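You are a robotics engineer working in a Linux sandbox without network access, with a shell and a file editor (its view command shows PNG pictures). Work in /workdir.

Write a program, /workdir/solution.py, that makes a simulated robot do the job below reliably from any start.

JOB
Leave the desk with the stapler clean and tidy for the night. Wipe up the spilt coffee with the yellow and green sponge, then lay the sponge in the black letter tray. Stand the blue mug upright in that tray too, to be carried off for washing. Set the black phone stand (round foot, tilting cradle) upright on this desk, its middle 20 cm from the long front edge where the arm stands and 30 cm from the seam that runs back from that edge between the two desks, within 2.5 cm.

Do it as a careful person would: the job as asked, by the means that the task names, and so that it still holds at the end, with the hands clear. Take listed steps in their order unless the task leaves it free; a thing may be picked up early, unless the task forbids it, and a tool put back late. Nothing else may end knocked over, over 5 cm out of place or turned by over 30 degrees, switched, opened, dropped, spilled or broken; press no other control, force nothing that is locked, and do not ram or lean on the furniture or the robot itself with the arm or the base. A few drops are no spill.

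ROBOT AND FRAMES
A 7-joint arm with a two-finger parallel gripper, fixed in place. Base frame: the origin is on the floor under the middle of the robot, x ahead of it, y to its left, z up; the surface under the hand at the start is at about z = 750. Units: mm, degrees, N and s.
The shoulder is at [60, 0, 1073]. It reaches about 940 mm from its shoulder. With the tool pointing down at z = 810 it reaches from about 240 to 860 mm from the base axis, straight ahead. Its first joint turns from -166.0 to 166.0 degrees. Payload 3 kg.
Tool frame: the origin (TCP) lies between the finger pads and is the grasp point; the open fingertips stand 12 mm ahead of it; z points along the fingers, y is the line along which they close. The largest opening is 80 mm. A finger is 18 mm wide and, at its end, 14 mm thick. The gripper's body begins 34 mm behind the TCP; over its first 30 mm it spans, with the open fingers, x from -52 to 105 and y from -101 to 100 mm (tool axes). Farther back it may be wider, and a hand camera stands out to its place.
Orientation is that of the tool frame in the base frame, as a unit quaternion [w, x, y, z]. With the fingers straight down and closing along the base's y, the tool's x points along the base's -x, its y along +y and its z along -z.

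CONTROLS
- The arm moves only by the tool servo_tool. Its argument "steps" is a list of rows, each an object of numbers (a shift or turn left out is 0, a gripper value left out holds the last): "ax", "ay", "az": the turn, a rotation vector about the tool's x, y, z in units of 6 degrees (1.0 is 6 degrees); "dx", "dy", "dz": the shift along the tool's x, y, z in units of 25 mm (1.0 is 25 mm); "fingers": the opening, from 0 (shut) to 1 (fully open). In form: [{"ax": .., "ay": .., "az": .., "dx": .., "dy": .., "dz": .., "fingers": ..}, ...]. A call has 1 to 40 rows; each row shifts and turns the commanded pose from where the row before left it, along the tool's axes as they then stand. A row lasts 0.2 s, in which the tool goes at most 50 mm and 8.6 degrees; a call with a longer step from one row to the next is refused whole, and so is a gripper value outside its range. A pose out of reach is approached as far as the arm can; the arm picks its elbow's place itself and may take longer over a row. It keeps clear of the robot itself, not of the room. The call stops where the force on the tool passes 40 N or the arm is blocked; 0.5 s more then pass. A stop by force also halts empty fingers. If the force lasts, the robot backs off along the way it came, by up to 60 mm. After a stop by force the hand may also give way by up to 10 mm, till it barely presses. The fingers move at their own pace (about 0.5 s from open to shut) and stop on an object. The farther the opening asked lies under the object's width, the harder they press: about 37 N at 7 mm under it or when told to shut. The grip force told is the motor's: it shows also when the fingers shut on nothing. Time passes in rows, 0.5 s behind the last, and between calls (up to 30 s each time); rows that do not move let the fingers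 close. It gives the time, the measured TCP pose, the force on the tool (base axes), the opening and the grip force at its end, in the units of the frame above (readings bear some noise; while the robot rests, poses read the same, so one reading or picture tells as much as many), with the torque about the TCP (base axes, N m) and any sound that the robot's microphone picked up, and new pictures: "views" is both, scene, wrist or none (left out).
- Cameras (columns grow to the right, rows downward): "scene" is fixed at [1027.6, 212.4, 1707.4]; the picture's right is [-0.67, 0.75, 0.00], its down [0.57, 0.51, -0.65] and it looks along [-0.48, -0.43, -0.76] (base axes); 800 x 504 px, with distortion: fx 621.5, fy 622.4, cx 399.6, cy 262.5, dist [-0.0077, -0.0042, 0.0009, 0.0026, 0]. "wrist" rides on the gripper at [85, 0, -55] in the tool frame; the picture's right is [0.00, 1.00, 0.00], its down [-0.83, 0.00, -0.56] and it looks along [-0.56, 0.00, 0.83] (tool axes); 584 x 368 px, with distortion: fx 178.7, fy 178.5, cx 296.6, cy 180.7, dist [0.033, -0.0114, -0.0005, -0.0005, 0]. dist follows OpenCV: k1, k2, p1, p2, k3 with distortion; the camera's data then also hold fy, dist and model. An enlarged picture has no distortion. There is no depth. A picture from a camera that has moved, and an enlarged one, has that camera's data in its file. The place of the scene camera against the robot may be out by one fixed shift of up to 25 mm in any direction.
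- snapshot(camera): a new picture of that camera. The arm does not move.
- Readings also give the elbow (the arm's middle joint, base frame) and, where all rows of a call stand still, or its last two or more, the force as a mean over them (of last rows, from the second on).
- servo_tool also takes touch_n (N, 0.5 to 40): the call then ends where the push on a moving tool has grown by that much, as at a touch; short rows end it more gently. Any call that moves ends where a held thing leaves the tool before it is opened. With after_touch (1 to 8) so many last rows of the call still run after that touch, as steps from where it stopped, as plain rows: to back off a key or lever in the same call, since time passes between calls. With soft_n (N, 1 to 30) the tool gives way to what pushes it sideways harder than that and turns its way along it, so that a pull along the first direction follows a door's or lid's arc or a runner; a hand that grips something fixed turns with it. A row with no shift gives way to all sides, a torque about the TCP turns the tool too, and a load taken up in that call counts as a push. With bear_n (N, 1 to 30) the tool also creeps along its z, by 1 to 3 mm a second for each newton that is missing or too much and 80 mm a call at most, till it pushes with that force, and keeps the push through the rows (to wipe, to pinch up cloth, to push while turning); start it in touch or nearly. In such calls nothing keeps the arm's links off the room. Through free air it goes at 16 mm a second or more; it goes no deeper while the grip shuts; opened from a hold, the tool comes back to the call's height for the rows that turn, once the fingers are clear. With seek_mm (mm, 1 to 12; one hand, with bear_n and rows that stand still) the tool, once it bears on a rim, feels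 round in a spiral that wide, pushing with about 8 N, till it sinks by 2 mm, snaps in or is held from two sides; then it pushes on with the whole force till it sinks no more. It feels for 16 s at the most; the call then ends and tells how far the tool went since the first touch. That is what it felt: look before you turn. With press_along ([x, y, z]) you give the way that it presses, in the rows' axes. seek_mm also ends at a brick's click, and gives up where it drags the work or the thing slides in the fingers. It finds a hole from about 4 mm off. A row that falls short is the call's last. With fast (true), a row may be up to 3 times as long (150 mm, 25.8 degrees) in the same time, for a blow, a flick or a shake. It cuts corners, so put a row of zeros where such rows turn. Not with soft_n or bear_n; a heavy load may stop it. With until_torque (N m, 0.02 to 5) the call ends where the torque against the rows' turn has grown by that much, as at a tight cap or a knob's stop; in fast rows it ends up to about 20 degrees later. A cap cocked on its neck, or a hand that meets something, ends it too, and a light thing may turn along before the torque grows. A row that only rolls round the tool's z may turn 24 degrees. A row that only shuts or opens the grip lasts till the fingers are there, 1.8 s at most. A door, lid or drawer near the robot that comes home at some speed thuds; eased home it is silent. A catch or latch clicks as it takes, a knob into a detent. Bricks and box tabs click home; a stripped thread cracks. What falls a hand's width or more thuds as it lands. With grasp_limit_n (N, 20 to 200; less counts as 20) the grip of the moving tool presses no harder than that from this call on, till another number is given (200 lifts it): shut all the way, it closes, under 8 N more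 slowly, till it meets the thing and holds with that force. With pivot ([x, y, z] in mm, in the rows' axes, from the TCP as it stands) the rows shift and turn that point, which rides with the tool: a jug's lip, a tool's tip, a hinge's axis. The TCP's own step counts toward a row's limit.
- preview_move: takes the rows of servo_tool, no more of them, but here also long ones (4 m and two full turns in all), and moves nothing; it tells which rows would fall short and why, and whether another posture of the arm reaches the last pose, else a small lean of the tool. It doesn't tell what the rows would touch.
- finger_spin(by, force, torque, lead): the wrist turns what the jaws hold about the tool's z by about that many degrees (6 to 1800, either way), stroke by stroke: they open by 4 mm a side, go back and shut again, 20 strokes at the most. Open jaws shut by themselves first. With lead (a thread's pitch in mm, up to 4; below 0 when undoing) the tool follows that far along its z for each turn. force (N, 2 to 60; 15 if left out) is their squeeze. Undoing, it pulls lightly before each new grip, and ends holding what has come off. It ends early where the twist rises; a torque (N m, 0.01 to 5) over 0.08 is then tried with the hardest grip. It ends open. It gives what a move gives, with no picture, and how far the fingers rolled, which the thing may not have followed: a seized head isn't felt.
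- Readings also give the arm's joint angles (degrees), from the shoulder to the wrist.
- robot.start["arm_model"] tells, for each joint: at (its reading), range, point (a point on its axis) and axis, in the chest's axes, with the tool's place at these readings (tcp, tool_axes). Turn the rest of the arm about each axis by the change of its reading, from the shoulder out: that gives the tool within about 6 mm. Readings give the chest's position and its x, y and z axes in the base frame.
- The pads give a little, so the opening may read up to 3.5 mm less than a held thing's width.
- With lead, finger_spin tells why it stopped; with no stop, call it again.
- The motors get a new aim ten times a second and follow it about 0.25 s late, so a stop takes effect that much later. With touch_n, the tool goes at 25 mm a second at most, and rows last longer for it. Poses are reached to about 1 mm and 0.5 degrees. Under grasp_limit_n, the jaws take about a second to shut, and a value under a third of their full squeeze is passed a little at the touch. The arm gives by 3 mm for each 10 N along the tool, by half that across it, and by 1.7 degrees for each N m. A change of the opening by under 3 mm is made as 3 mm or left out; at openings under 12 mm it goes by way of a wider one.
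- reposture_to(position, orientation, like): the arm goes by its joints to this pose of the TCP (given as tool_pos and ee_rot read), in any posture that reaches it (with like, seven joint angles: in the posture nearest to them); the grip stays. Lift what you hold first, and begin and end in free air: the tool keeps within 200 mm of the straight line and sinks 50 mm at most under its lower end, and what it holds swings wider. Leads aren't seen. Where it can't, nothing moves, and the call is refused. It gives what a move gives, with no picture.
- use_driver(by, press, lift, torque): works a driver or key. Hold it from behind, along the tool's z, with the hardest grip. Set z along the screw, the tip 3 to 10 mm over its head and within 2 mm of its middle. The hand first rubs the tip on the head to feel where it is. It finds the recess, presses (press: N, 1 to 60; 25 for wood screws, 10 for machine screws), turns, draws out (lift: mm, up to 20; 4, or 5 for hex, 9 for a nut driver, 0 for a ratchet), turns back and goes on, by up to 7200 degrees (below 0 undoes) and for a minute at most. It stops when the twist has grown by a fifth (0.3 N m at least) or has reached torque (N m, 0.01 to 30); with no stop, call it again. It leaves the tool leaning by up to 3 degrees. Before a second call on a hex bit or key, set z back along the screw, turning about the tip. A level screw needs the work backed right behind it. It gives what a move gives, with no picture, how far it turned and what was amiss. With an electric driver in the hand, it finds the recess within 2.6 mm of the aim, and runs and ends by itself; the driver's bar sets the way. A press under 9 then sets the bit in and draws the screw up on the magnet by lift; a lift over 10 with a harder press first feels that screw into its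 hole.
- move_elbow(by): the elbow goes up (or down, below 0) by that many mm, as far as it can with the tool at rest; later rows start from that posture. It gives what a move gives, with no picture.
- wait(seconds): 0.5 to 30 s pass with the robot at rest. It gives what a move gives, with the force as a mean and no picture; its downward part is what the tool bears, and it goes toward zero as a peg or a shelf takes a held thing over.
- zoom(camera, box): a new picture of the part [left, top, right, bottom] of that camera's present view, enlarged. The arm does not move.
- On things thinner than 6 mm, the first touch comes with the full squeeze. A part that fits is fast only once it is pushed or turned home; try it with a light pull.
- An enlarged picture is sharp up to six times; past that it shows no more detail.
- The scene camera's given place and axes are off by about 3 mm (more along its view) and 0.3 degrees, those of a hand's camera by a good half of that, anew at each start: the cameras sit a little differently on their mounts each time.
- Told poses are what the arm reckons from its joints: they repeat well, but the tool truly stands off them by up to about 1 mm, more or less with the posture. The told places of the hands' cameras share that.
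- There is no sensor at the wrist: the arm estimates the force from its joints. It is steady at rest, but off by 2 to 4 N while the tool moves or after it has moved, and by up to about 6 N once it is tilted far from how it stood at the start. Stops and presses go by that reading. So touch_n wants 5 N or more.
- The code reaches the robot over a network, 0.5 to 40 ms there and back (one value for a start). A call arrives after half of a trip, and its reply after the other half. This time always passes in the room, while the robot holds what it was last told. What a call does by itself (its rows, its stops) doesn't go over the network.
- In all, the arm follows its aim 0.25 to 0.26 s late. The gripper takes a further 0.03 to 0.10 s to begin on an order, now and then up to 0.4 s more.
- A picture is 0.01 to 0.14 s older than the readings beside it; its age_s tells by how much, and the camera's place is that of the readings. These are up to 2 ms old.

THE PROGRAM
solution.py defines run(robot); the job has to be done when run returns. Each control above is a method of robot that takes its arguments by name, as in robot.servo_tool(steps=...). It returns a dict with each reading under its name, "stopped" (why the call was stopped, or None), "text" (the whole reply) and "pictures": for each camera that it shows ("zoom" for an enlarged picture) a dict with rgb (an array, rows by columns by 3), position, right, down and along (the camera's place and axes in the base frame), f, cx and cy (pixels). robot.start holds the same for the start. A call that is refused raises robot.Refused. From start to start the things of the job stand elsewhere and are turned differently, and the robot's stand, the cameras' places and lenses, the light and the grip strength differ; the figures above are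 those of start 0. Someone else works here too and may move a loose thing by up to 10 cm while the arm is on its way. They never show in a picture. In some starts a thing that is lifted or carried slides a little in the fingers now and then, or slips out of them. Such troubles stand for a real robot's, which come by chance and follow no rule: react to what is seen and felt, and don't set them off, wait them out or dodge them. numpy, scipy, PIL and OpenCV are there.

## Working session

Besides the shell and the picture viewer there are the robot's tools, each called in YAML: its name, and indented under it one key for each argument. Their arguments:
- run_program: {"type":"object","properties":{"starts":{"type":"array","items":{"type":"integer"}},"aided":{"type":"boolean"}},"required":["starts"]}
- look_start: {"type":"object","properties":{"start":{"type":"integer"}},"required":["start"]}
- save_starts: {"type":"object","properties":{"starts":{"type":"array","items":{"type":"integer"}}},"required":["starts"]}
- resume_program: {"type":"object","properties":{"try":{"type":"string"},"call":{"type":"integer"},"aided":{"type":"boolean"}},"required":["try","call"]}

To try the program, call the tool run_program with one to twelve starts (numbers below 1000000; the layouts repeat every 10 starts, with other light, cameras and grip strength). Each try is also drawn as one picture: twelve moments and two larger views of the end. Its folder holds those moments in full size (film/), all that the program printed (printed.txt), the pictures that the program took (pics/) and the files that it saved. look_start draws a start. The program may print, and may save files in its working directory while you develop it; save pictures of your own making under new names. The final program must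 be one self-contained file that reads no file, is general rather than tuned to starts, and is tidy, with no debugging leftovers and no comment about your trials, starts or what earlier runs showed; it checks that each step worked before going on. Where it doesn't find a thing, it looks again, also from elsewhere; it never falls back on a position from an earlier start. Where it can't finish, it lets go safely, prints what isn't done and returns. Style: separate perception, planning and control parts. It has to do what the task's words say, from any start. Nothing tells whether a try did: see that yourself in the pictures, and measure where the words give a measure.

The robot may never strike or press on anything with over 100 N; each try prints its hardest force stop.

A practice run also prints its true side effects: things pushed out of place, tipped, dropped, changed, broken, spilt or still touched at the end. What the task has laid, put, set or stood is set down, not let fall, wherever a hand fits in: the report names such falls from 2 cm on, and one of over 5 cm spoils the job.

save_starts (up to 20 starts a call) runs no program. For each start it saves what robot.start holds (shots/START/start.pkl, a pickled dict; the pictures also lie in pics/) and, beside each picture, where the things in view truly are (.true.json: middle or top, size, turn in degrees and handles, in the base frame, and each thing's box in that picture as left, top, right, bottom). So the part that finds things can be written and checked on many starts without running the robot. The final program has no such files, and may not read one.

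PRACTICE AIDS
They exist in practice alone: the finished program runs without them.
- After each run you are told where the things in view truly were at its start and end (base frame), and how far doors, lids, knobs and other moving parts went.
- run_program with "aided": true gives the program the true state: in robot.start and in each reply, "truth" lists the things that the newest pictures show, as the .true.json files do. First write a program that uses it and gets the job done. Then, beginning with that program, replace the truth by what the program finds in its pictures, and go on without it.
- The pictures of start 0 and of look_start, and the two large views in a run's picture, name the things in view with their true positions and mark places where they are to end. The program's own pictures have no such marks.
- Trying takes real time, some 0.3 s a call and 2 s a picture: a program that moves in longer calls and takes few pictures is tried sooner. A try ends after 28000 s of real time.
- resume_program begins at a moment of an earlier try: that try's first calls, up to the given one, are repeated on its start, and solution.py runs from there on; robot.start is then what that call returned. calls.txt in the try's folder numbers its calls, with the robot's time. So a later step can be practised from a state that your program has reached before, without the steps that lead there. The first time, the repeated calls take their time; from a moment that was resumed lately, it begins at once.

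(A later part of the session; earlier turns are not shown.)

run_program:
  starts: [180,181,182,183,184,185,186,187,188,189]

```text
start 180: the program ran to its end; ended at 318 s after 151 calls; force stops 0; side effects: none; picture: runs/034_start180/film.png
truly, at the start (base frame, mm): sponge middle [383.0, -403.0, 766.0]; letter tray top [501.0, -749.0, 754.0], turned 90.0 degrees; mug middle [758.0, -439.0, 797.0], turned -64.0 degrees; phone stand middle [861.0, -157.0, 760.0], turned -178.0 degrees; front right desk top [590.0, -400.0, 750.0], turned -90.0 degrees
truly, at the end (base frame, mm): sponge middle [499.0, -731.0, 770.0]; letter tray top [501.0, -749.0, 754.0], turned 90.0 degrees; mug middle [406.0, -762.0, 801.0], turned -103.0 degrees; phone stand middle [500.0, -105.0, 760.0], turned -80.0 degrees; front right desk top [590.0, -400.0, 750.0], turned -90.0 degrees; phone stand cradle middle [505.0, -102.0, 787.0], turned to 0.0 degrees (shut 0.0, open 50.0)
truly, parts that move: front right office chair backrest turns from 0 (shut) to 2 (open) degrees: -0 at the start, -0 to -0 on the way, -0 at the end; clamp jaw slides from 0 (shut) to 32 (open) mm: -0 at the start, -0 to -0 on the way, -0 at the end; stapler arm turns from 0 (shut) to 7 (open) degrees: 0 at the start, 0 to 0 on the way, 0 at the end; phone stand cradle turns from 0 (shut) to 50 (open) degrees: 0 at the start, 0 to 0 on the way, 0 at the end; staple magazine turns from 0 (shut) to 6 (open) degrees: -0 at the start, -0 to -0 on the way, -0 at the end; ball head camera plate turns from 0 (shut) to 120 (open) degrees: -0 at the start, -0 to -0 on the way, -0 at the end; ball head thumb screw turns from 0 (shut) to 180 (open) degrees: 0 at the start, 0 to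 0 on the way, 0 at the end; front right office chair seat turns from 0 (shut) to 12 (open) degrees: -0 at the start, -0 to -0 on the way, -0 at the end
The desk is clean and tidy.

start 181: the program ran to its end; ended at 318 s after 161 calls; force stops 0; side effects: none; picture: runs/034_start181/film.png
truly, at the start (base frame, mm): sponge middle [307.0, 377.0, 766.0]; letter tray top [782.0, 436.0, 754.0], turned 105.0 degrees; mug middle [473.0, 735.0, 797.0], turned -83.0 degrees; phone stand middle [259.0, 863.0, 760.0], turned 117.0 degrees; front right desk top [450.0, 590.0, 750.0], turned 0.0 degrees
truly, at the end (base frame, mm): sponge middle [754.0, 427.0, 770.0]; letter tray top [782.0, 436.0, 754.0], turned 105.0 degrees; mug middle [673.0, 456.0, 801.0], turned -104.0 degrees; phone stand middle [144.0, 500.0, 760.0], turned 170.0 degrees; front right desk top [450.0, 590.0, 750.0], turned 0.0 degrees; phone stand cradle middle [146.0, 495.0, 787.0], turned to 0.2 degrees (shut 0.0, open 50.0)
truly, parts that move: stapler arm turns from 0 (shut) to 7 (open) degrees: 0 at the start, 0 to 0 on the way, 0 at the end; clamp jaw slides from 0 (shut) to 32 (open) mm: -0 at the start, -0 to -0 on the way, -0 at the end; phone stand cradle turns from 0 (shut) to 50 (open) degrees: 0 at the start, 0 to 0.2 on the way, 0.2 at the end; staple magazine turns from 0 (shut) to 6 (open) degrees: -0 at the start, -0 to -0 on the way, -0 at the end; ball head camera plate turns from 0 (shut) to 120 (open) degrees: -0 at the start, -0 to -0 on the way, -0 at the end; ball head thumb screw turns from 0 (shut) to 180 (open) degrees: 0 at the start, 0 to 0 on the way, 0 at the end; front right office chair backrest turns from 0 (shut) to 2 (open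) degrees: -0 at the start, -0 to -0 on the way, -0 at the end; front right office chair seat turns from 0 (shut) to 12 (open) degrees: -0 at the start, -0 to -0 on the way, -0 at the end
The desk is clean and tidy.

start 182: the program ran to its end; ended at 293 s after 164 calls; force stops 0; side effects: none; picture: runs/034_start182/film.png
truly, at the start (base frame, mm): sponge middle [363.0, -295.0, 766.0]; letter tray top [368.0, -584.0, 754.0], turned 172.0 degrees; mug middle [716.0, -421.0, 797.0], turned 165.0 degrees; phone stand middle [809.0, -201.0, 760.0], turned -14.0 degrees; front right desk top [540.0, -400.0, 750.0], turned -90.0 degrees; stapler arm middle [736.0, -126.0, 792.0], turned to 0.0 degrees (shut 0.0, open 7.0); stapler middle [736.0, -124.0, 763.0], turned -81.0 degrees; ball head thumb screw middle [796.0, -61.0, 768.0], turned to 0.0 degrees (shut 0.0, open 180.0); camera ball head middle [793.0, -89.0, 767.0], turned -90.0 degrees; ball head camera plate middle [817.0, -108.0, 767.0], turned to -0.0 degrees (shut 0.0, open 120.0)
truly, at the end (base frame, mm): sponge middle [389.0, -511.0, 770.0]; letter tray top [368.0, -584.0, 754.0], turned 172.0 degrees; mug middle [396.0, -609.0, 801.0], turned 142.0 degrees; phone stand middle [449.0, -103.0, 760.0], turned 90.0 degrees; front right desk top [540.0, -400.0, 750.0], turned -90.0 degrees; phone stand cradle middle [444.0, -105.0, 787.0], turned to 0.0 degrees (shut 0.0, open 50.0)
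truly, parts that move: stapler arm turns from 0 (shut) to 7 (open) degrees: 0 at the start, 0 to 0 on the way, 0 at the end; ball head thumb screw turns from 0 (shut) to 180 (open) degrees: 0 at the start, 0 to 0 on the way, 0 at the end; ball head camera plate turns from 0 (shut) to 120 (open) degrees: -0 at the start, -0 to -0 on the way, -0 at the end; staple magazine turns from 0 (shut) to 6 (open) degrees: -0 at the start, -0 to -0 on the way, -0 at the end; clamp jaw slides from 0 (shut) to 32 (open) mm: -0 at the start, -0 to -0 on the way, -0 at the end; phone stand cradle turns from 0 (shut) to 50 (open) degrees: 0 at the start, 0 to 0 on the way, 0 at the end; front right office chair backrest turns from 0 (shut) to 2 (open) degrees: -0 at the start, -0 to -0 on the way, -0 at the end; front right office chair seat turns from 0 (shut) to 12 (open) degrees: -0 at the start, -0 to -0 on the way, -0 at the end
Setback in trying to wipe up the coffee: the tray may have been moved.
The desk is clean and tidy.

start 183: the program ran to its end; ended at 284 s after 160 calls; force stops 0; side effects: none; picture: runs/034_start183/film.png
truly, at the start (base frame, mm): sponge middle [452.0, 367.0, 766.0]; letter tray top [713.0, 505.0, 754.0], turned -162.0 degrees; mug middle [402.0, 788.0, 797.0], turned -145.0 degrees; phone stand middle [250.0, 818.0, 760.0], turned -57.0 degrees; front right desk top [450.0, 540.0, 750.0], turned 0.0 degrees; stapler arm middle [176.0, 736.0, 792.0], turned to 0.0 degrees (shut 0.0, open 7.0); staple magazine middle [173.0, 736.0, 771.0], turned to -0.0 degrees (shut 0.0, open 6.0)
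truly, at the end (base frame, mm): sponge middle [688.0, 449.0, 770.0]; letter tray top [713.0, 505.0, 754.0], turned -162.0 degrees; mug middle [641.0, 558.0, 801.0], turned 134.0 degrees; phone stand middle [161.0, 454.0, 760.0], turned 19.0 degrees; front right desk top [450.0, 540.0, 750.0], turned 0.0 degrees; phone stand cradle middle [157.0, 458.0, 787.0], turned to 0.1 degrees (shut 0.0, open 50.0)
truly, parts that move: stapler arm turns from 0 (shut) to 7 (open) degrees: 0 at the start, 0 to 0 on the way, 0 at the end; staple magazine turns from 0 (shut) to 6 (open) degrees: -0 at the start, -0 to -0 on the way, -0 at the end; clamp jaw slides from 0 (shut) to 32 (open) mm: -0 at the start, -0 to -0 on the way, -0 at the end; phone stand cradle turns from 0 (shut) to 50 (open) degrees: 0 at the start, 0 to 0.1 on the way, 0.1 at the end; ball head camera plate turns from 0 (shut) to 120 (open) degrees: -0 at the start, -0 to -0 on the way, -0 at the end; ball head thumb screw turns from 0 (shut) to 180 (open) degrees: 0 at the start, 0 to 0 on the way, 0 at the end; front right office chair backrest turns from 0 (shut) to 2 (open) degrees: -0 at the start, -0 to -0 on the way, -0 at the end; front right office chair seat turns from 0 (shut) to 12 (open) degrees: -0 at the start, -0 to -0 on the way, -0 at the end
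The desk is clean and tidy.

start 184: the program ran to its end; ended at 312 s after 176 calls; force stops 0; side effects: none; picture: runs/034_start184/film.png
truly, at the start (base frame, mm): sponge middle [353.0, -289.0, 766.0]; letter tray top [504.0, -770.0, 754.0], turned 85.0 degrees; mug middle [553.0, -523.0, 797.0], turned 36.0 degrees; phone stand middle [764.0, -214.0, 760.0], turned -155.0 degrees; front right desk top [490.0, -450.0, 750.0], turned -90.0 degrees; stapler arm middle [686.0, -176.0, 792.0], turned to 0.0 degrees (shut 0.0, open 7.0); staple magazine middle [686.0, -173.0, 771.0], turned to -0.0 degrees (shut 0.0, open 6.0); stapler middle [686.0, -174.0, 763.0], turned -81.0 degrees; camera ball head middle [743.0, -139.0, 767.0], turned -90.0 degrees
truly, at the end (base frame, mm): sponge middle [508.0, -715.0, 770.0]; letter tray top [504.0, -770.0, 754.0], turned 85.0 degrees; mug middle [426.0, -744.0, 801.0], turned -50.0 degrees; phone stand middle [399.0, -155.0, 760.0], turned -90.0 degrees; front right desk top [490.0, -450.0, 750.0], turned -90.0 degrees; phone stand cradle middle [404.0, -153.0, 787.0], turned to 0.0 degrees (shut 0.0, open 50.0)
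truly, parts that move: stapler arm turns from 0 (shut) to 7 (open) degrees: 0 at the start, 0 to 0 on the way, 0 at the end; staple magazine turns from 0 (shut) to 6 (open) degrees: -0 at the start, -0 to -0 on the way, -0 at the end; phone stand cradle turns from 0 (shut) to 50 (open) degrees: 0 at the start, 0 to 0.1 on the way, 0 at the end; clamp jaw slides from 0 (shut) to 32 (open) mm: -0 at the start, -0 to -0 on the way, -0 at the end; ball head camera plate turns from 0 (shut) to 120 (open) degrees: -0 at the start, -0 to -0 on the way, -0 at the end; ball head thumb screw turns from 0 (shut) to 180 (open) degrees: 0 at the start, 0 to 0 on the way, 0 at the end; front right office chair backrest turns from 0 (shut) to 2 (open) degrees: -0 at the start, -0 to -0 on the way, -0 at the end; front right office chair seat turns from 0 (shut) to 12 (open) degrees: -0 at the start, -0 to -0 on the way, -0 at the end
The desk is clean and tidy.

start 185: the program ran to its end; ended at 345 s after 180 calls; force stops 0; side effects: none; picture: runs/034_start185/film.png
truly, at the start (base frame, mm): sponge middle [479.0, 297.0, 766.0]; letter tray top [827.0, 420.0, 754.0], turned 35.0 degrees; mug middle [483.0, 725.0, 797.0], turned -54.0 degrees; phone stand middle [321.0, 828.0, 760.0], turned 180.0 degrees; front right desk top [550.0, 540.0, 750.0], turned 0.0 degrees
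truly, at the end (base frame, mm): sponge middle [789.0, 395.0, 770.0]; letter tray top [827.0, 420.0, 754.0], turned 35.0 degrees; mug middle [847.0, 311.0, 801.0], turned -99.0 degrees; phone stand middle [250.0, 445.0, 760.0], turned -102.0 degrees; front right desk top [550.0, 540.0, 750.0], turned 0.0 degrees; phone stand cradle middle [255.0, 446.0, 787.0], turned to 0.1 degrees (shut 0.0, open 50.0)
truly, parts that move: front right office chair backrest turns from 0 (shut) to 2 (open) degrees: -0 at the start, -0 to -0 on the way, -0 at the end; stapler arm turns from 0 (shut) to 7 (open) degrees: 0 at the start, 0 to 0 on the way, 0 at the end; phone stand cradle turns from 0 (shut) to 50 (open) degrees: 0 at the start, 0 to 0.1 on the way, 0.1 at the end; staple magazine turns from 0 (shut) to 6 (open) degrees: -0 at the start, -0 to -0 on the way, -0 at the end; clamp jaw slides from 0 (shut) to 32 (open) mm: -0 at the start, -0 to -0 on the way, -0 at the end; ball head camera plate turns from 0 (shut) to 120 (open) degrees: -0 at the start, -0 to -0 on the way, -0 at the end; ball head thumb screw turns from 0 (shut) to 180 (open) degrees: 0 at the start, 0 to 0 on the way, 0 at the end; front right office chair seat turns from 0 (shut) to 12 (open) degrees: -0 at the start, -0 to -0 on the way, -0 at the end
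The desk is clean and tidy.

start 186: the program ran to its end; ended at 319 s after 172 calls; force stops 0; side effects: none; picture: runs/034_start186/film.png
truly, at the start (base frame, mm): sponge middle [202.0, 611.0, 766.0]; letter tray top [737.0, 490.0, 754.0], turned 103.0 degrees; mug middle [388.0, 786.0, 797.0], turned 70.0 degrees; phone stand middle [210.0, 865.0, 761.0], turned 15.0 degrees; front right desk top [450.0, 590.0, 750.0], turned 0.0 degrees; stapler arm middle [176.0, 786.0, 792.0], turned to 0.0 degrees (shut 0.0, open 7.0); staple magazine middle [173.0, 786.0, 771.0], turned to -0.0 degrees (shut 0.0, open 6.0); stapler middle [174.0, 786.0, 763.0], turned 10.0 degrees; camera ball head middle [138.0, 843.0, 767.0], turned 0.0 degrees; phone stand cradle middle [208.0, 869.0, 787.0], turned to -0.0 degrees (shut 0.0, open 50.0); ball head thumb screw middle [110.0, 846.0, 768.0], turned to 0.0 degrees (shut 0.0, open 180.0)
truly, at the end (base frame, mm): sponge middle [704.0, 431.0, 770.0]; letter tray top [737.0, 490.0, 754.0], turned 103.0 degrees; mug middle [655.0, 520.0, 801.0], turned 18.0 degrees; phone stand middle [153.0, 502.0, 760.0], turned 99.0 degrees; front right desk top [450.0, 590.0, 750.0], turned 0.0 degrees; phone stand cradle middle [149.0, 499.0, 787.0], turned to 0.0 degrees (shut 0.0, open 50.0)
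truly, parts that move: stapler arm turns from 0 (shut) to 7 (open) degrees: 0 at the start, 0 to 0 on the way, 0 at the end; staple magazine turns from 0 (shut) to 6 (open) degrees: -0 at the start, -0 to -0 on the way, -0 at the end; phone stand cradle turns from 0 (shut) to 50 (open) degrees: -0 at the start, -0 to -0 on the way, 0 at the end; ball head thumb screw turns from 0 (shut) to 180 (open) degrees: 0 at the start, 0 to 0 on the way, 0 at the end; ball head camera plate turns from 0 (shut) to 120 (open) degrees: 0 at the start, 0 to 2.8 on the way, 2.8 at the end; clamp jaw slides from 0 (shut) to 32 (open) mm: -0 at the start, -0 to -0 on the way, -0 at the end; front right office chair seat turns from 0 (shut) to 12 (open) degrees: -0 at the start, -0 to -0 on the way, -0 at the end; front right office chair backrest turns from 0 (shut) to 2 (open) degrees: -0 at the start, -0 to -0 on the way, -0 at the end
The desk is clean and tidy.

start 187: the program ran to its end; ended at 299 s after 162 calls; force stops 0; side effects: none; picture: runs/034_start187/film.png
truly, at the start (base frame, mm): sponge middle [277.0, 520.0, 766.0]; letter tray top [764.0, 513.0, 754.0], turned -127.0 degrees; mug middle [427.0, 695.0, 797.0], turned 26.0 degrees; phone stand middle [291.0, 804.0, 760.0], turned 9.0 degrees; front right desk top [500.0, 540.0, 750.0], turned 0.0 degrees; stapler arm middle [226.0, 736.0, 792.0], turned to 0.0 degrees (shut 0.0, open 7.0); staple magazine middle [223.0, 736.0, 771.0], turned to -0.0 degrees (shut 0.0, open 6.0); stapler middle [224.0, 736.0, 763.0], turned 10.0 degrees; camera ball head middle [189.0, 793.0, 767.0], turned 0.0 degrees; ball head thumb screw middle [160.0, 796.0, 768.0], turned to 0.0 degrees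 (shut 0.0, open 180.0)
truly, at the end (base frame, mm): sponge middle [682.0, 552.0, 770.0]; letter tray top [764.0, 513.0, 754.0], turned -127.0 degrees; mug middle [734.0, 472.0, 801.0], turned -6.0 degrees; phone stand middle [201.0, 451.0, 760.0], turned 97.0 degrees; front right desk top [500.0, 540.0, 750.0], turned 0.0 degrees; phone stand cradle middle [197.0, 448.0, 787.0], turned to 0.2 degrees (shut 0.0, open 50.0)
truly, parts that move: stapler arm turns from 0 (shut) to 7 (open) degrees: 0 at the start, 0 to 0 on the way, 0 at the end; staple magazine turns from 0 (shut) to 6 (open) degrees: -0 at the start, -0 to -0 on the way, -0 at the end; ball head thumb screw turns from 0 (shut) to 180 (open) degrees: 0 at the start, 0 to 0 on the way, 0 at the end; phone stand cradle turns from 0 (shut) to 50 (open) degrees: 0 at the start, 0 to 0.2 on the way, 0.2 at the end; ball head camera plate turns from 0 (shut) to 120 (open) degrees: -0 at the start, -0 to -0 on the way, -0 at the end; clamp jaw slides from 0 (shut) to 32 (open) mm: -0 at the start, -0 to -0 on the way, -0 at the end; front right office chair seat turns from 0 (shut) to 12 (open) degrees: -0 at the start, -0 to -0 on the way, -0 at the end
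The desk is clean and tidy.

start 188: the program ran to its end; ended at 355 s after 188 calls; force stops 0; side effects: none; picture: runs/034_start188/film.png
truly, at the start (base frame, mm): sponge middle [286.0, -315.0, 766.0]; letter tray top [385.0, -646.0, 754.0], turned -130.0 degrees; mug middle [715.0, -403.0, 797.0], turned 35.0 degrees; phone stand middle [768.0, -239.0, 760.0], turned 53.0 degrees; front right desk top [490.0, -450.0, 750.0], turned -90.0 degrees; stapler arm middle [686.0, -176.0, 792.0], turned to 0.0 degrees (shut 0.0, open 7.0); staple magazine middle [686.0, -173.0, 771.0], turned to -0.0 degrees (shut 0.0, open 6.0); stapler middle [686.0, -174.0, 763.0], turned -80.0 degrees; camera ball head middle [743.0, -139.0, 767.0], turned -90.0 degrees; phone stand cradle middle [763.0, -238.0, 787.0], turned to 0.0 degrees (shut 0.0, open 50.0); ball head thumb screw middle [746.0, -110.0, 768.0], turned to 0.0 degrees (shut 0.0, open 180.0); ball head camera plate middle [767.0, -158.0, 767.0], turned to -0.0 degrees (shut 0.0, open 120.0)
truly, at the end (base frame, mm): sponge middle [383.0, -626.0, 770.0]; letter tray top [385.0, -646.0, 754.0], turned -130.0 degrees; mug middle [482.0, -682.0, 801.0], turned -98.0 degrees; phone stand middle [398.0, -155.0, 760.0], turned 89.0 degrees; front right desk top [490.0, -450.0, 750.0], turned -90.0 degrees; phone stand cradle middle [393.0, -157.0, 787.0], turned to 0.1 degrees (shut 0.0, open 50.0)
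truly, parts that move: stapler arm turns from 0 (shut) to 7 (open) degrees: 0 at the start, 0 to 0 on the way, 0 at the end; staple magazine turns from 0 (shut) to 6 (open) degrees: -0 at the start, -0 to -0 on the way, -0 at the end; phone stand cradle turns from 0 (shut) to 50 (open) degrees: 0 at the start, 0 to 0.1 on the way, 0.1 at the end; ball head thumb screw turns from 0 (shut) to 180 (open) degrees: 0 at the start, 0 to 0 on the way, 0 at the end; ball head camera plate turns from 0 (shut) to 120 (open) degrees: -0 at the start, -0 to -0 on the way, -0 at the end; clamp jaw slides from 0 (shut) to 32 (open) mm: -0 at the start, -0 to -0 on the way, -0 at the end; front right office chair backrest turns from 0 (shut) to 2 (open) degrees: -0 at the start, -0 to -0 on the way, -0 at the end; front right office chair seat turns from 0 (shut) to 12 (open) degrees: -0 at the start, -0 to -0 on the way, -0 at the end
Setback in trying to put the mug in the tray: the mug may have been moved.
The desk is clean and tidy.

start 189: the program ran to its end; ended at 265 s after 161 calls; force stops 0; side effects: none; picture: runs/034_start189/film.png
truly, at the start (base frame, mm): sponge middle [269.0, -418.0, 766.0]; letter tray top [464.0, -814.0, 754.0], turned -48.0 degrees; mug middle [578.0, -495.0, 797.0], turned 0.0 degrees; phone stand middle [754.0, -241.0, 760.0], turned -81.0 degrees; front right desk top [490.0, -450.0, 750.0], turned -90.0 degrees
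truly, at the end (base frame, mm): sponge middle [426.0, -770.0, 770.0]; letter tray top [464.0, -814.0, 754.0], turned -48.0 degrees; mug middle [514.0, -720.0, 801.0], turned -4.0 degrees; phone stand middle [426.0, -153.0, 760.0], turned -2.0 degrees; front right desk top [490.0, -450.0, 750.0], turned -90.0 degrees; phone stand cradle middle [424.0, -149.0, 787.0], turned to 0.2 degrees (shut 0.0, open 50.0)
truly, parts that move: front right office chair backrest turns from 0 (shut) to 2 (open) degrees: -0 at the start, -0 to -0 on the way, -0 at the end; clamp jaw slides from 0 (shut) to 32 (open) mm: -0 at the start, -0 to -0 on the way, -0 at the end; phone stand cradle turns from 0 (shut) to 50 (open) degrees: 0 at the start, 0 to 0.2 on the way, 0.2 at the end; stapler arm turns from 0 (shut) to 7 (open) degrees: 0 at the start, 0 to 0 on the way, 0 at the end; staple magazine turns from 0 (shut) to 6 (open) degrees: -0 at the start, -0 to -0 on the way, -0 at the end; ball head camera plate turns from 0 (shut) to 120 (open) degrees: -0 at the start, -0 to -0 on the way, -0 at the end; ball head thumb screw turns from 0 (shut) to 180 (open) degrees: 0 at the start, 0 to 0 on the way, 0 at the end; front right office chair seat turns from 0 (shut) to 12 (open) degrees: -0 at the start, -0 to -0 on the way, -0 at the end
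The desk is clean and tidy.
```

```bash
cd /workdir/dev && ls && ls runs 2>/dev/null | tail -5; ls /workdir; wc -l src/*.py; cat src/20_perception.py | sed -n 1,330p
```

```text
base.py
build.sh
c1.py
c2.py
c3.py
corner0.pkl
corner1.pkl
corner2.pkl
corner3.pkl
corner4.pkl
corner5.pkl
corner6.pkl
corner7.pkl
corner8.pkl
corner9.pkl
devwrap.py
e1.py
e2.py
e3.py
e4.py
e5.py
e6.py
ed.py
ends.py
exp.sh
fit_stand.py
fit_stapler.py
h1.py
inj.sh
inject.py
k1.py
k2.py
lg.sh
lib.py
m1.py
m2.py
m_scene0.png
m_scene1.png
m_scene2.png
m_wrist0.png
m_wrist1.png
m_wrist2.png
mkx.py
mont.py
o1.txt
o2.txt
offs.pkl
pl.py
pose5.pkl
pose7.pkl
q1.py
q10.py
q11.py
q12.py
q13.py
q14.py
q15.py
q16.py
q17.py
q18.py
q2.py
q3.py
q4.py
q5.py
q6.npy
q6.py
q7.py
q8.py
q9.py
room5.pkl
room7.pkl
s1.py
s2.py
s3.py
sm.sh
sol.py
sp.py
src
src_v1
src_v2
src_v3
src_v4
src_v5
src_v6
stand.pkl
t.png
t1.py
t2.png
t2.py
t3.py
t4.py
t5.png
t5.py
t6.py
t7.png
t7.py
t8.py
t9.py
tile.py
u1.py
u2.py
v1.py
v2.py
v3.py
v4.py
v5.py
v6.py
v7.py
viz.py
vs.py
w1.py
w2.py
w3.py
w4.py
w5.py
w6.py
w7.py
w8.py
w9.py
x1.py
x2.py
dev
pics
runs
shots
solution.py
start0
  262 src/10_geometry.py
  470 src/20_perception.py
  528 src/30_planning.py
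  167 src/40_control.py
  411 src/50_job.py
 1838 total


# ======================================================================================
# Perception
# ======================================================================================

def ramp(value, zero, one):
    return np.clip((value - zero) / (one - zero), 0.0, 1.0).astype(np.float32)


def blur(image, sigma):
    return cv2.GaussianBlur(image, (0, 0), sigma)


def disc(size):
    return cv2.getStructuringElement(cv2.MORPH_ELLIPSE, (size, size))


class View:
    """A picture freed of lens distortion and colour cast, with its camera.

    hidden lists convex parts (base frame) that stand between the camera and the desk. offset
    is how far the camera sits from its given place, along its own axes. least_white is the
    desk's brightness for pictures that show little of it."""

    def __init__(self, picture, hidden=(), offset=(0.0, 0.0, 0.0), least_white=1.0):
        self.axes = np.array([picture[name] for name in ("right", "down", "along")], float).T
        self.position = np.array(picture["position"], float) + self.axes @ offset
        self.focal = np.array([picture["f"], picture.get("fy") or picture["f"]], float)
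        self.centre = np.array([picture["cx"], picture["cy"]], float)
        rgb = np.asarray(picture["rgb"], np.float32)
        self.size = np.array(rgb.shape[1::-1])
        self.valid = np.ones(rgb.shape[:2], np.float32)
        if picture.get("dist") is not None:
            lens = np.vstack([np.column_stack([np.diag(self.focal), self.centre]), UP])
            rgb, self.valid = (cv2.undistort(image, lens, np.array(picture["dist"], float))
                               for image in (rgb, self.valid))
        self.valid = cv2.erode(((self.valid > 0.99) & (self.silhouette(hidden) == 0)).astype(np.float32), disc(9))
        self.grey = rgb.mean(2)
        seen = self.grey[self.valid > 0] if self.valid.any() else self.grey
        self.black, self.white = np.maximum(np.percentile(seen, (0.3, 80.0)), (0.0, least_white))
        neutral = (self.grey > 0.6 * self.white) & (rgb.max(2) < 250.0)
        cast = np.median(rgb[neutral] / self.grey[neutral][:, None], 0) if neutral.any() else 1.0
        self.colour = blur(rgb, 0.8) / cast
        self._evidence = {}

    def project(self, points):
        local = (points - self.position) @ self.axes
        return local[..., :2] / np.maximum(local[..., 2:], 1e-3) * self.focal + self.centre

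    def sample(self, image, grid):
        """The image's values at a two-dimensional array of points; zero outside it."""
        pixels = np.clip(self.project(grid), -9.0, 9999.0).astype(np.float32)
        return cv2.remap(image, pixels, None, cv2.INTER_LINEAR)

    def outline(self, corners, near=8.0):
        """Pixels round a convex part, cut off where it passes behind the camera."""
        depth = (corners - self.position) @ self.axes[:, 2] - near
        ahead = depth > 0
        if not ahead.all():
            share = depth[ahead, None] / (depth[ahead, None] - depth[~ahead])
            cuts = corners[ahead, None] + (corners[~ahead] - corners[ahead, None]) * share[..., None]
            corners = np.vstack([corners[ahead], cuts.reshape(-1, 3)])
        return self.project(corners)

    def silhouette(self, parts, holes=(), corner=(0, 0), size=None, scale=1.0):
        """Mask of the parts less the holes, in a scaled window of the picture."""
        mask = np.zeros((self.size if size is None else size)[::-1], np.uint8)
        for value, group in ((1, parts), (0, holes)):
            for corners in group:
                pixels = (self.outline(corners) - corner + 0.5) * scale - 0.5
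                if len(pixels):
                    cv2.fillConvexPoly(mask, cv2.convexHull(np.round(pixels * 16).astype(np.int32)), value, shift=4)
        return mask

    def without(self, points=(), parts=(), radius=4.0):
        """This view less what the convex parts cover, and balls round the points."""
        view = copy.copy(self)
        view.valid, view._evidence = self.valid * (1 - cv2.dilate(self.silhouette(parts), disc(9))), {}
        points = np.reshape(points, (-1, 3))
        depths = (points - self.position) @ self.axes[:, 2]
        pixels, sizes = self.project(points), radius * self.focal[0] / np.maximum(depths, radius)
        shown = (depths > 0.0) & (np.abs(pixels - self.size / 2) < self.size / 2 + sizes[:, None]).all(1)
        for (x, y), size in zip(pixels[shown], sizes[shown]):
            cv2.circle(view.valid, (int(x), int(y)), int(size) + 1, 0.0, -1)
        return view

    def nearer(self, points, than):
        """Which of the points are nearer to the camera than another point."""
        return np.linalg.norm(points - self.position, axis=1) < np.linalg.norm(than - self.position)

    def lightness(self):
        """Brightness from 0 for black to 1 for the desk's white."""
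        return (blur(self.grey, 0.7) - self.black) / max(self.white - self.black, 1.0)

    def evidence(self, tint):
        """How surely each pixel has this tint, from 0 to 1."""
        if tint not in self._evidence:
            self._evidence[tint] = TINTS[tint](self) * self.valid
        return self._evidence[tint]

    def excess(self, more, less):
        """Logarithm of the ratio of two colour channels, damped where it is too dark to tell."""
        floor = 0.1 * self.white
        return np.log((self.colour[..., "rgb".index(more)] + floor) / (self.colour[..., "rgb".index(less)] + floor))


def blue(view):
    return ramp(view.excess("b", "r"), 0.18, 0.38) * ramp(view.excess("g", "r"), -0.02, 0.06)


def green_or_yellow(view):
    green = ramp(view.excess("g", "r"), 0.12, 0.28) * ramp(view.excess("g", "b"), 0.04, 0.16)
    yellow = ramp(view.excess("g", "b"), 0.14, 0.30) * ramp(view.excess("r", "g"), 0.26, 0.18)
    return np.maximum(green, yellow)


def brown(view):
    return ramp(view.excess("r", "b"), 0.2, 0.45) * ramp(view.excess("r", "g"), 0.12, 0.24)


def black(view):
    coloured = np.maximum.reduce([tint(view) for tint in (blue, green_or_yellow, brown)])
    return ramp(view.lightness(), 0.48, 0.22) * (1.0 - coloured)


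TINTS = {"blue": blue, "green or yellow": green_or_yellow, "brown": brown, "black": black}


def camera_offset(views, tool, opening):
    """How far the hand's camera sits from where the views place it, measured on the finger pads,
    which alone are black in all of them; None if they do not stand out. tool is the last view's."""
    view = views[-1]
    dark = ramp(np.maximum.reduce([each.lightness() for each in views]), 0.55, 0.35)
    pixels = np.dstack(np.meshgrid(*map(np.arange, view.size))).astype(float)
    rows, sides = [], []
    for side in (-1, 1):
        pad = apply(tool, (PAD_MIDDLE + (0.0, opening / 2, 0.0))[None] * (1, side, 1))[0]
        middle = view.project(pad)
        for _ in range(4):
            weight = dark * (np.linalg.norm(pixels - middle, axis=-1) < 0.145 * view.focal[0])
            if not 0.026 < weight.sum() / view.focal.prod() < 0.046:
                return None
            middle = np.tensordot(weight, pixels) / weight.sum()
        on_ray = np.column_stack([np.eye(2), (view.centre - middle) / view.focal])
        rows.append(on_ray)
        sides.append(on_ray @ ((pad - view.position) @ view.axes))
    return np.linalg.lstsq(np.vstack(rows), np.concatenate(sides), rcond=None)[0]


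# ---- The desk --------------------------------------------------------------------------

class Desk:
    """The desk's frame has its origin where the seam meets the front edge. u runs from
    that edge toward the partition, v from the seam along the edge."""

    def __init__(self, corner, inward, along, depth):
        self.corner, self.inward, self.along, self.depth = corner, inward, along, depth
        self.yaw = heading(inward)

    def point(self, u, v, z=DESK_Z):
        u, v, z = (np.asarray(value, float)[..., None] for value in (u, v, z))
        return self.corner + u * self.inward + v * self.along + (z - DESK_Z) * UP

    def uv(self, points):
        return (points - self.corner) @ self.inward, (points - self.corner) @ self.along

    def partition(self):
        """The corners of the partition, which stands over the rear seam."""
        us = self.depth + PARTITION_BEFORE_SEAM * np.array([-1.0, 1.0])
        return self.point(*block(us, (0.0, DESK_LENGTH), (DESK_Z, DESK_Z + PARTITION_HEIGHT)).T)

    def holds(self, points, margin=0.0):
        u, v = self.uv(points)
        return (u > margin) & (u < self.depth - margin) & (v > margin) & (v < DESK_LENGTH - margin)


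def level_grid(centre, half, step, z=DESK_Z):
    span = np.arange(-half, half + 1e-6, step)
    x, y = np.meshgrid(centre[0] + span, centre[1] + span, indexing="ij")
    return np.stack([x, y, np.full_like(x, z)], -1)


def thin_lines(view):
    """How surely each pixel lies on a thin dark line across a light surface."""
    grey = blur(view.grey, 0.6)
    filled = cv2.morphologyEx(grey, cv2.MORPH_CLOSE, disc(7 if view.focal[0] < 400 else 11))
    return ramp((filled - grey) / (filled + 1.0), 0.04, 0.14) * (filled > 0.5 * view.white) * view.valid


def blend(views, images, grid):
    """Mean of the images at the grid's points, over the views that see each point."""
    seen = sum(view.sample(view.valid, grid) for view in views)
    return sum(view.sample(image, grid) for view, image in zip(views, images)) / np.maximum(seen, 1.0)


def line_votes(points, weights, angle, reach=1300):
    """Weight of the points on each line at right angles to a heading, in 2 mm bins."""
    bins = np.round((points @ direction(angle) + reach) / 2.0).astype(int)
    votes = np.bincount(np.clip(bins, 0, reach), weights, reach + 1)
    return np.convolve(votes, (0.5, 1.0, 0.5), "same"), np.arange(reach + 1) * 2.0 - reach


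def find_desk(views, inside):
    """The desk's frame, from the seams and the front edge; inside is a point on the desk."""
    grid = level_grid((0.0, 0.0), 1200.0, 2.0)
    lines = [thin_lines(view) for view in views]
    weight = blend(views, lines, grid)
    points, weights = grid[weight > 0.1], weight[weight > 0.1]
    if len(points) < 200:
        return None

    def crossing(angle):
        """The rear seam lies beyond the things; the side seam is square to it."""
        ahead, offsets = line_votes(points, weights, angle)
        ahead *= offsets > inside @ direction(angle)
        aside, _ = line_votes(points, weights, angle + 90.0)
        aside *= np.abs(offsets) < 550.0
        return ahead.max() * aside.max(), angle, offsets[ahead.argmax()], offsets[aside.argmax()]

    rough = max(crossing(angle) for angle in heading(inside) + np.arange(-85.0, 85.0, 0.5))
    strength, yaw, rear, side = max(crossing(rough[1] + step) for step in np.arange(-0.6, 0.61, 0.1))
    if strength < 60.0 ** 2:
        return None
    inward, left = direction(yaw), direction(yaw + 90.0)

    us = np.arange(rear - 900.0, rear - 300.0, 1.0)
    strip = (us[:, None, None] * inward + (side + np.arange(-900.0, 900.0, 3.0))[:, None] * left + DESK_Z * UP)
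    on_seam = blend(views, lines, strip[:, 298:303]).max(1) > 0.15
    seam_start = np.argmax(np.cumsum((on_seam - 0.4)[::-1])[::-1])
    steps = []
    for view in views:
        layer = blur(np.log(view.sample(view.grey, strip) + 0.15 * view.white), 1.5)
        seen = cv2.erode(view.sample(view.valid, strip), disc(9)) > 0.99
        steps.append(ramp(np.abs(np.gradient(layer, axis=0)), 0.003, 0.05) * seen)
    edge = np.mean(steps, 0).sum(1) * (np.abs(us - us[seam_start]) < 25.0)
    if edge.max() < 10.0:
        return None
    front = np.average(us, weights=np.maximum(edge - 0.7 * edge.max(), 0.0) * (np.abs(us - us[edge.argmax()]) < 8.0))
    along = left * np.sign(inside @ left - side)
    return Desk(front * inward + side * left + DESK_Z * UP, inward, along, rear - front)


def measure_depth(views, desk):
    """The rear seam's distance from the front edge, from close views."""
    us = desk.depth + np.arange(-14.0, 14.1, 0.5)
    strip = desk.point(*np.meshgrid(us, np.arange(0.0, DESK_LENGTH, 2.0), indexing="ij"))
    votes = blend(views, [thin_lines(view) for view in views], strip).sum(1)
    return np.average(us, weights=np.maximum(votes - 0.7 * votes.max(), 0.0)) if votes.max() > 30.0 else desk.depth


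# ---- The things ------------------------------------------------------------------------

# match: how well the silhouette and the tint agree, from 0 to 1. seen: the share of the
# silhouette that the views show. gain: by how much the match beats that of the first guess.
Sighting = namedtuple("Sighting", "pose match seen gain")


class Window:
    """The part of a view round a thing, for comparing its silhouette with the picture."""

    def __init__(self, view, kind, centre, slack):
        self.view, self.kind = view, kind
        half, half_height = kind.radius + slack, kind.height / 2 + 20.0
        pixels = view.outline(centre + block((-half, half), (-half, half), (-half_height, half_height)))
        pixels = np.clip(pixels, 0, view.size) if len(pixels) else np.zeros((1, 2))
        self.corner, end = pixels.min(0).astype(int), pixels.max(0).astype(int)
        self.empty = (end - self.corner).min() < 8
        if self.empty:
            return
        pixels_across = 2 * kind.radius * view.focal[0] / np.linalg.norm(centre - view.position)
        self.scale = min(150.0 / pixels_across, 3.0, 500.0 / (end - self.corner).max())
        method = cv2.INTER_AREA if self.scale < 1.0 else cv2.INTER_LINEAR
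        self.evidence, self.valid = (
            cv2.resize(image[self.corner[1]:end[1], self.corner[0]:end[0]], None, None, self.scale, self.scale, method)
            for image in (view.evidence(kind.tint), view.valid))
        self.weight = min(1.0, 1.0 / self.scale)

    def compare(self, pose):
        """Weighted areas: tint within the silhouette, tint just outside it, the seen part of
        the silhouette, and all of it."""
        camera_z = (self.view.position - place(pose)) @ pose[:3, 2]
        holes = [hole for hole in self.kind.holes if (camera_z - hole[0, 2]) * (hole[0, 2] - self.kind.height / 2) > 0]
        mask = self.view.silhouette([apply(pose, part) for part in self.kind.parts],
                                    [apply(pose, hole) for hole in holes],
                                    self.corner, self.evidence.shape[::-1], self.scale)
        x, y, w, h = cv2.boundingRect(mask)
        area = np.s_[max(y - 6, 0):y + h + 6, max(x - 6, 0):x + w + 6]
        mask, evidence = mask[area], self.evidence[area]
        within = float((evidence * mask).sum())
        around = float((evidence * cv2.dilate(mask, np.ones((11, 11), np.uint8))).sum()) - within
        return self.weight * np.array([within, around, (self.valid[area] * mask).sum(), mask.sum()])


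def climb(score, start, steps, rounds=5):
    """Pattern search for the values with the highest score."""
    best, steps = np.array(start, float), np.array(steps, float)
    top = score(best)
    moves = np.vstack([np.eye(len(best)), -np.eye(len(best))])
    for _ in range(rounds):
        for _ in range(12):
            before = top
            for move in moves:
                value = score(best + move * steps)
                if value > top:
                    top, best = value, best + move * steps
            if top == before:
                break
        steps /= 2.0
    return top, best


def fit(kind, views, make_pose, groups, steps, slack):
    """The pose, among those that make_pose gives, whose silhouettes match the views best.
    The search sets out from the two best guesses of each group."""
    centre = np.mean([kind.middle(make_pose(*group[0])) for group in groups], 0)
    windows = [window for window in (Window(view, kind, centre, slack) for view in views) if not window.empty]
    if not windows:
        return Sighting(make_pose(*groups[0][0]), 0.0, 0.0, 0.0)

    def areas(values):
        pose = make_pose(*values)
        return sum(window.compare(pose) for window in windows)

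    def score(values):
        within, around, seen, whole = areas(values)
        return within / (seen + around + 0.1 * (whole - seen) + 1.0)

    rough = [climb(score, guess, steps, 2) for group in groups for guess in sorted(group, key=score)[-2:]]
    fine = [climb(score, values, np.array(steps) / 2.0) for _, values in sorted(rough, key=lambda found: found[0])[-3:]]
```

```bash
cd /workdir/dev && cat lib.py build.sh ed.py ends.py; ls /workdir/runs | tail -12; ls /workdir/runs/034_start189 /workdir/runs/034_start189/pics | head -120
```

```text
import glob,pickle,time,sys,os
src=''.join(open(f).read() for f in sorted(glob.glob('/workdir/dev/src/*.py')))
open('/workdir/dev/sol.py','w').write(src)
from sol import *
import viz
np.set_printoptions(precision=2, suppress=True, linewidth=160)
K={k.name:k for k in KINDS}
def yaw_of(pose): return heading(pose[..., :3, 0])
def tool_of(p):
    T=np.eye(4); T[:3,3]=p['tool'][0]; T[:3,:3]=p['tool'][1]; return T
def mkview(p):
    if 'tool' not in p: return View(p)
    return View(p,[apply(tool_of(p),x) for x in [PALM]+fingers(p.get('width',80))])
def load(s):
    d=pickle.load(open(f'/workdir/runs/008_start{s}/data.pkl','rb'))
    return d
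def cen(t): return np.array(t.get('centre',t.get('top')),float)
def truepose(name,T):
    if name=='sponge':
        c=np.array(T[name]['corners']); e=[c[1]-c[0]+c[2]-c[3],c[2]-c[1]+c[3]-c[0]]; e=max(e,key=lambda v:np.linalg.norm(v[:2]))
        return standing(*cen(T[name])[:2],750,heading(e))
    if name=='mug':
        y=T[name]['yaw']; return standing(*(cen(T[name])-19*direction(y))[:2],750,y)
    t=T['letter tray' if name=='tray' else name]; return standing(*cen(t)[:2],750,t['yaw'])
def truedesk(T):
    t=T['front right desk']; yaw=t['yaw']+90; inw=direction(yaw); al=direction(yaw-90)
    return Desk(cen(t)-290*inw-600*al,inw,al,612)
def overlay(v,kind,pose,im=None,col=(0,0,255)):
    if im is None: im=np.clip(v.colour[:,:,::-1]*(170/v.white),0,255).astype(np.uint8).copy(); im[v.valid==0]//=2
    m=v.silhouette([apply(pose,p) for p in kind.parts],[apply(pose,h) for h in kind.holes])
    c,_=cv2.findContours(m,cv2.RETR_LIST,cv2.CHAIN_APPROX_NONE); cv2.drawContours(im,c,-1,col,1); return im
def devload(run):
    d=pickle.load(open(glob.glob(f'/workdir/runs/{run}*/dev.pkl')[-1] if not os.path.isdir(run) else run+'/dev.pkl','rb'))
    for p in d['pics']: p['rgb']=cv2.imdecode(p['rgb'],1)
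    d['by']={p['call']:p for p in d['pics']}
    return d
def devview(p,load=False):
    if p['cam']=='scene': return View(p)
    parts=[PALM]+fingers(p['width'])
    if load and p['load']: parts+=[apply(p['load'][1],x) for x in K[p['load'][0]].parts]
    return View(p,[apply(p['T'],x) for x in parts],p.get('offset',np.zeros(3)))
#!/bin/bash
cd /workdir/dev
if [ "$1" = final ]; then cat src/*.py > ../solution.py; else cat src/*.py devwrap.py > ../solution.py; fi
python -c "import ast;ast.parse(open('../solution.py').read())"; python -m pyflakes ../solution.py 2>/dev/null | head; wc -l ../solution.py
def sub(path, old, new, count=1):
    s=open(path).read(); assert old in s,(path,old[:60]); open(path,'w').write(s.replace(old,new,count))
def cut(path, start, end, new):
    s=open(path).read(); i=s.index(start); j=s.index(end,i) if end else len(s); open(path,'w').write(s[:i]+new+s[j:])
g='/workdir/dev/src/10_geometry.py'; p='/workdir/dev/src/20_perception.py'; l='/workdir/dev/src/30_planning.py'; c='/workdir/dev/src/40_control.py'; j='/workdir/dev/src/50_job.py'
import cv2,glob,sys,numpy as np
ims=[]
for r in sorted(glob.glob('/workdir/runs/%s*'%sys.argv[1])):
    f=sorted(glob.glob(r+'/film/*.png'))[-1]; im=cv2.imread(f); im=cv2.resize(im,(640,403),interpolation=cv2.INTER_AREA)
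    im=np.clip(im*(190/np.percentile(im,85)),0,255).astype(np.uint8); cv2.putText(im,r[-3:],(5,395),0,0.8,(0,0,255),2); ims.append(im)
while len(ims)%3: ims.append(ims[0]*0)
cv2.imwrite('t.png',np.vstack([np.hstack(ims[i:i+3]) for i in range(0,len(ims),3)]))
033_start178
033_start179
034_start180
034_start181
034_start182
034_start183
034_start184
034_start185
034_start186
034_start187
034_start188
034_start189
/workdir/runs/034_start189:
calls.txt
film
film.png
pics
printed.txt
solution.py

/workdir/runs/034_start189/pics:
000_scene.json
000_scene.png
000_wrist.json
000_wrist.png
002_scene.json
002_scene.png
005_wrist.json
005_wrist.png
008_wrist.json
008_wrist.png
010_wrist.json
010_wrist.png
014_zoom.json
014_zoom.png
016_zoom.json
016_zoom.png
019_zoom.json
019_zoom.png
021_zoom.json
021_zoom.png
024_zoom.json
024_zoom.png
026_zoom.json
026_zoom.png
028_zoom.json
028_zoom.png
031_zoom.json
031_zoom.png
034_wrist.json
034_wrist.png
036_wrist.json
036_wrist.png
039_zoom.json
039_zoom.png
041_zoom.json
041_zoom.png
045_wrist.json
045_wrist.png
047_wrist.json
047_wrist.png
051_wrist.json
051_wrist.png
054_wrist.json
054_wrist.png
074_wrist.json
074_wrist.png
077_wrist.json
077_wrist.png
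088_zoom.json
088_zoom.png
090_zoom.json
090_zoom.png
092_zoom.json
092_zoom.png
095_zoom.json
095_zoom.png
097_zoom.json
097_zoom.png
100_wrist.json
100_wrist.png
103_wrist.json
103_wrist.png
106_wrist.json
106_wrist.png
108_wrist.json
108_wrist.png
114_zoom.json
114_zoom.png
116_zoom.json
116_zoom.png
119_zoom.json
119_zoom.png
121_zoom.json
121_zoom.png
123_zoom.json
123_zoom.png
125_zoom.json
125_zoom.png
128_zoom.json
128_zoom.png
132_wrist.json
132_wrist.png
134_wrist.json
134_wrist.png
137_wrist.json
137_wrist.png
147_wrist.json
147_wrist.png
158_zoom.json
158_zoom.png
160_zoom.json
160_zoom.png
162_zoom.json
162_zoom.png
164_zoom.json
164_zoom.png
167_wrist.json
167_wrist.png
171_zoom.json
171_zoom.png
173_zoom.json
173_zoom.png
175_zoom.json
175_zoom.png
177_zoom.json
177_zoom.png
180_zoom.json
180_zoom.png
182_zoom.json
182_zoom.png
184_zoom.json
```

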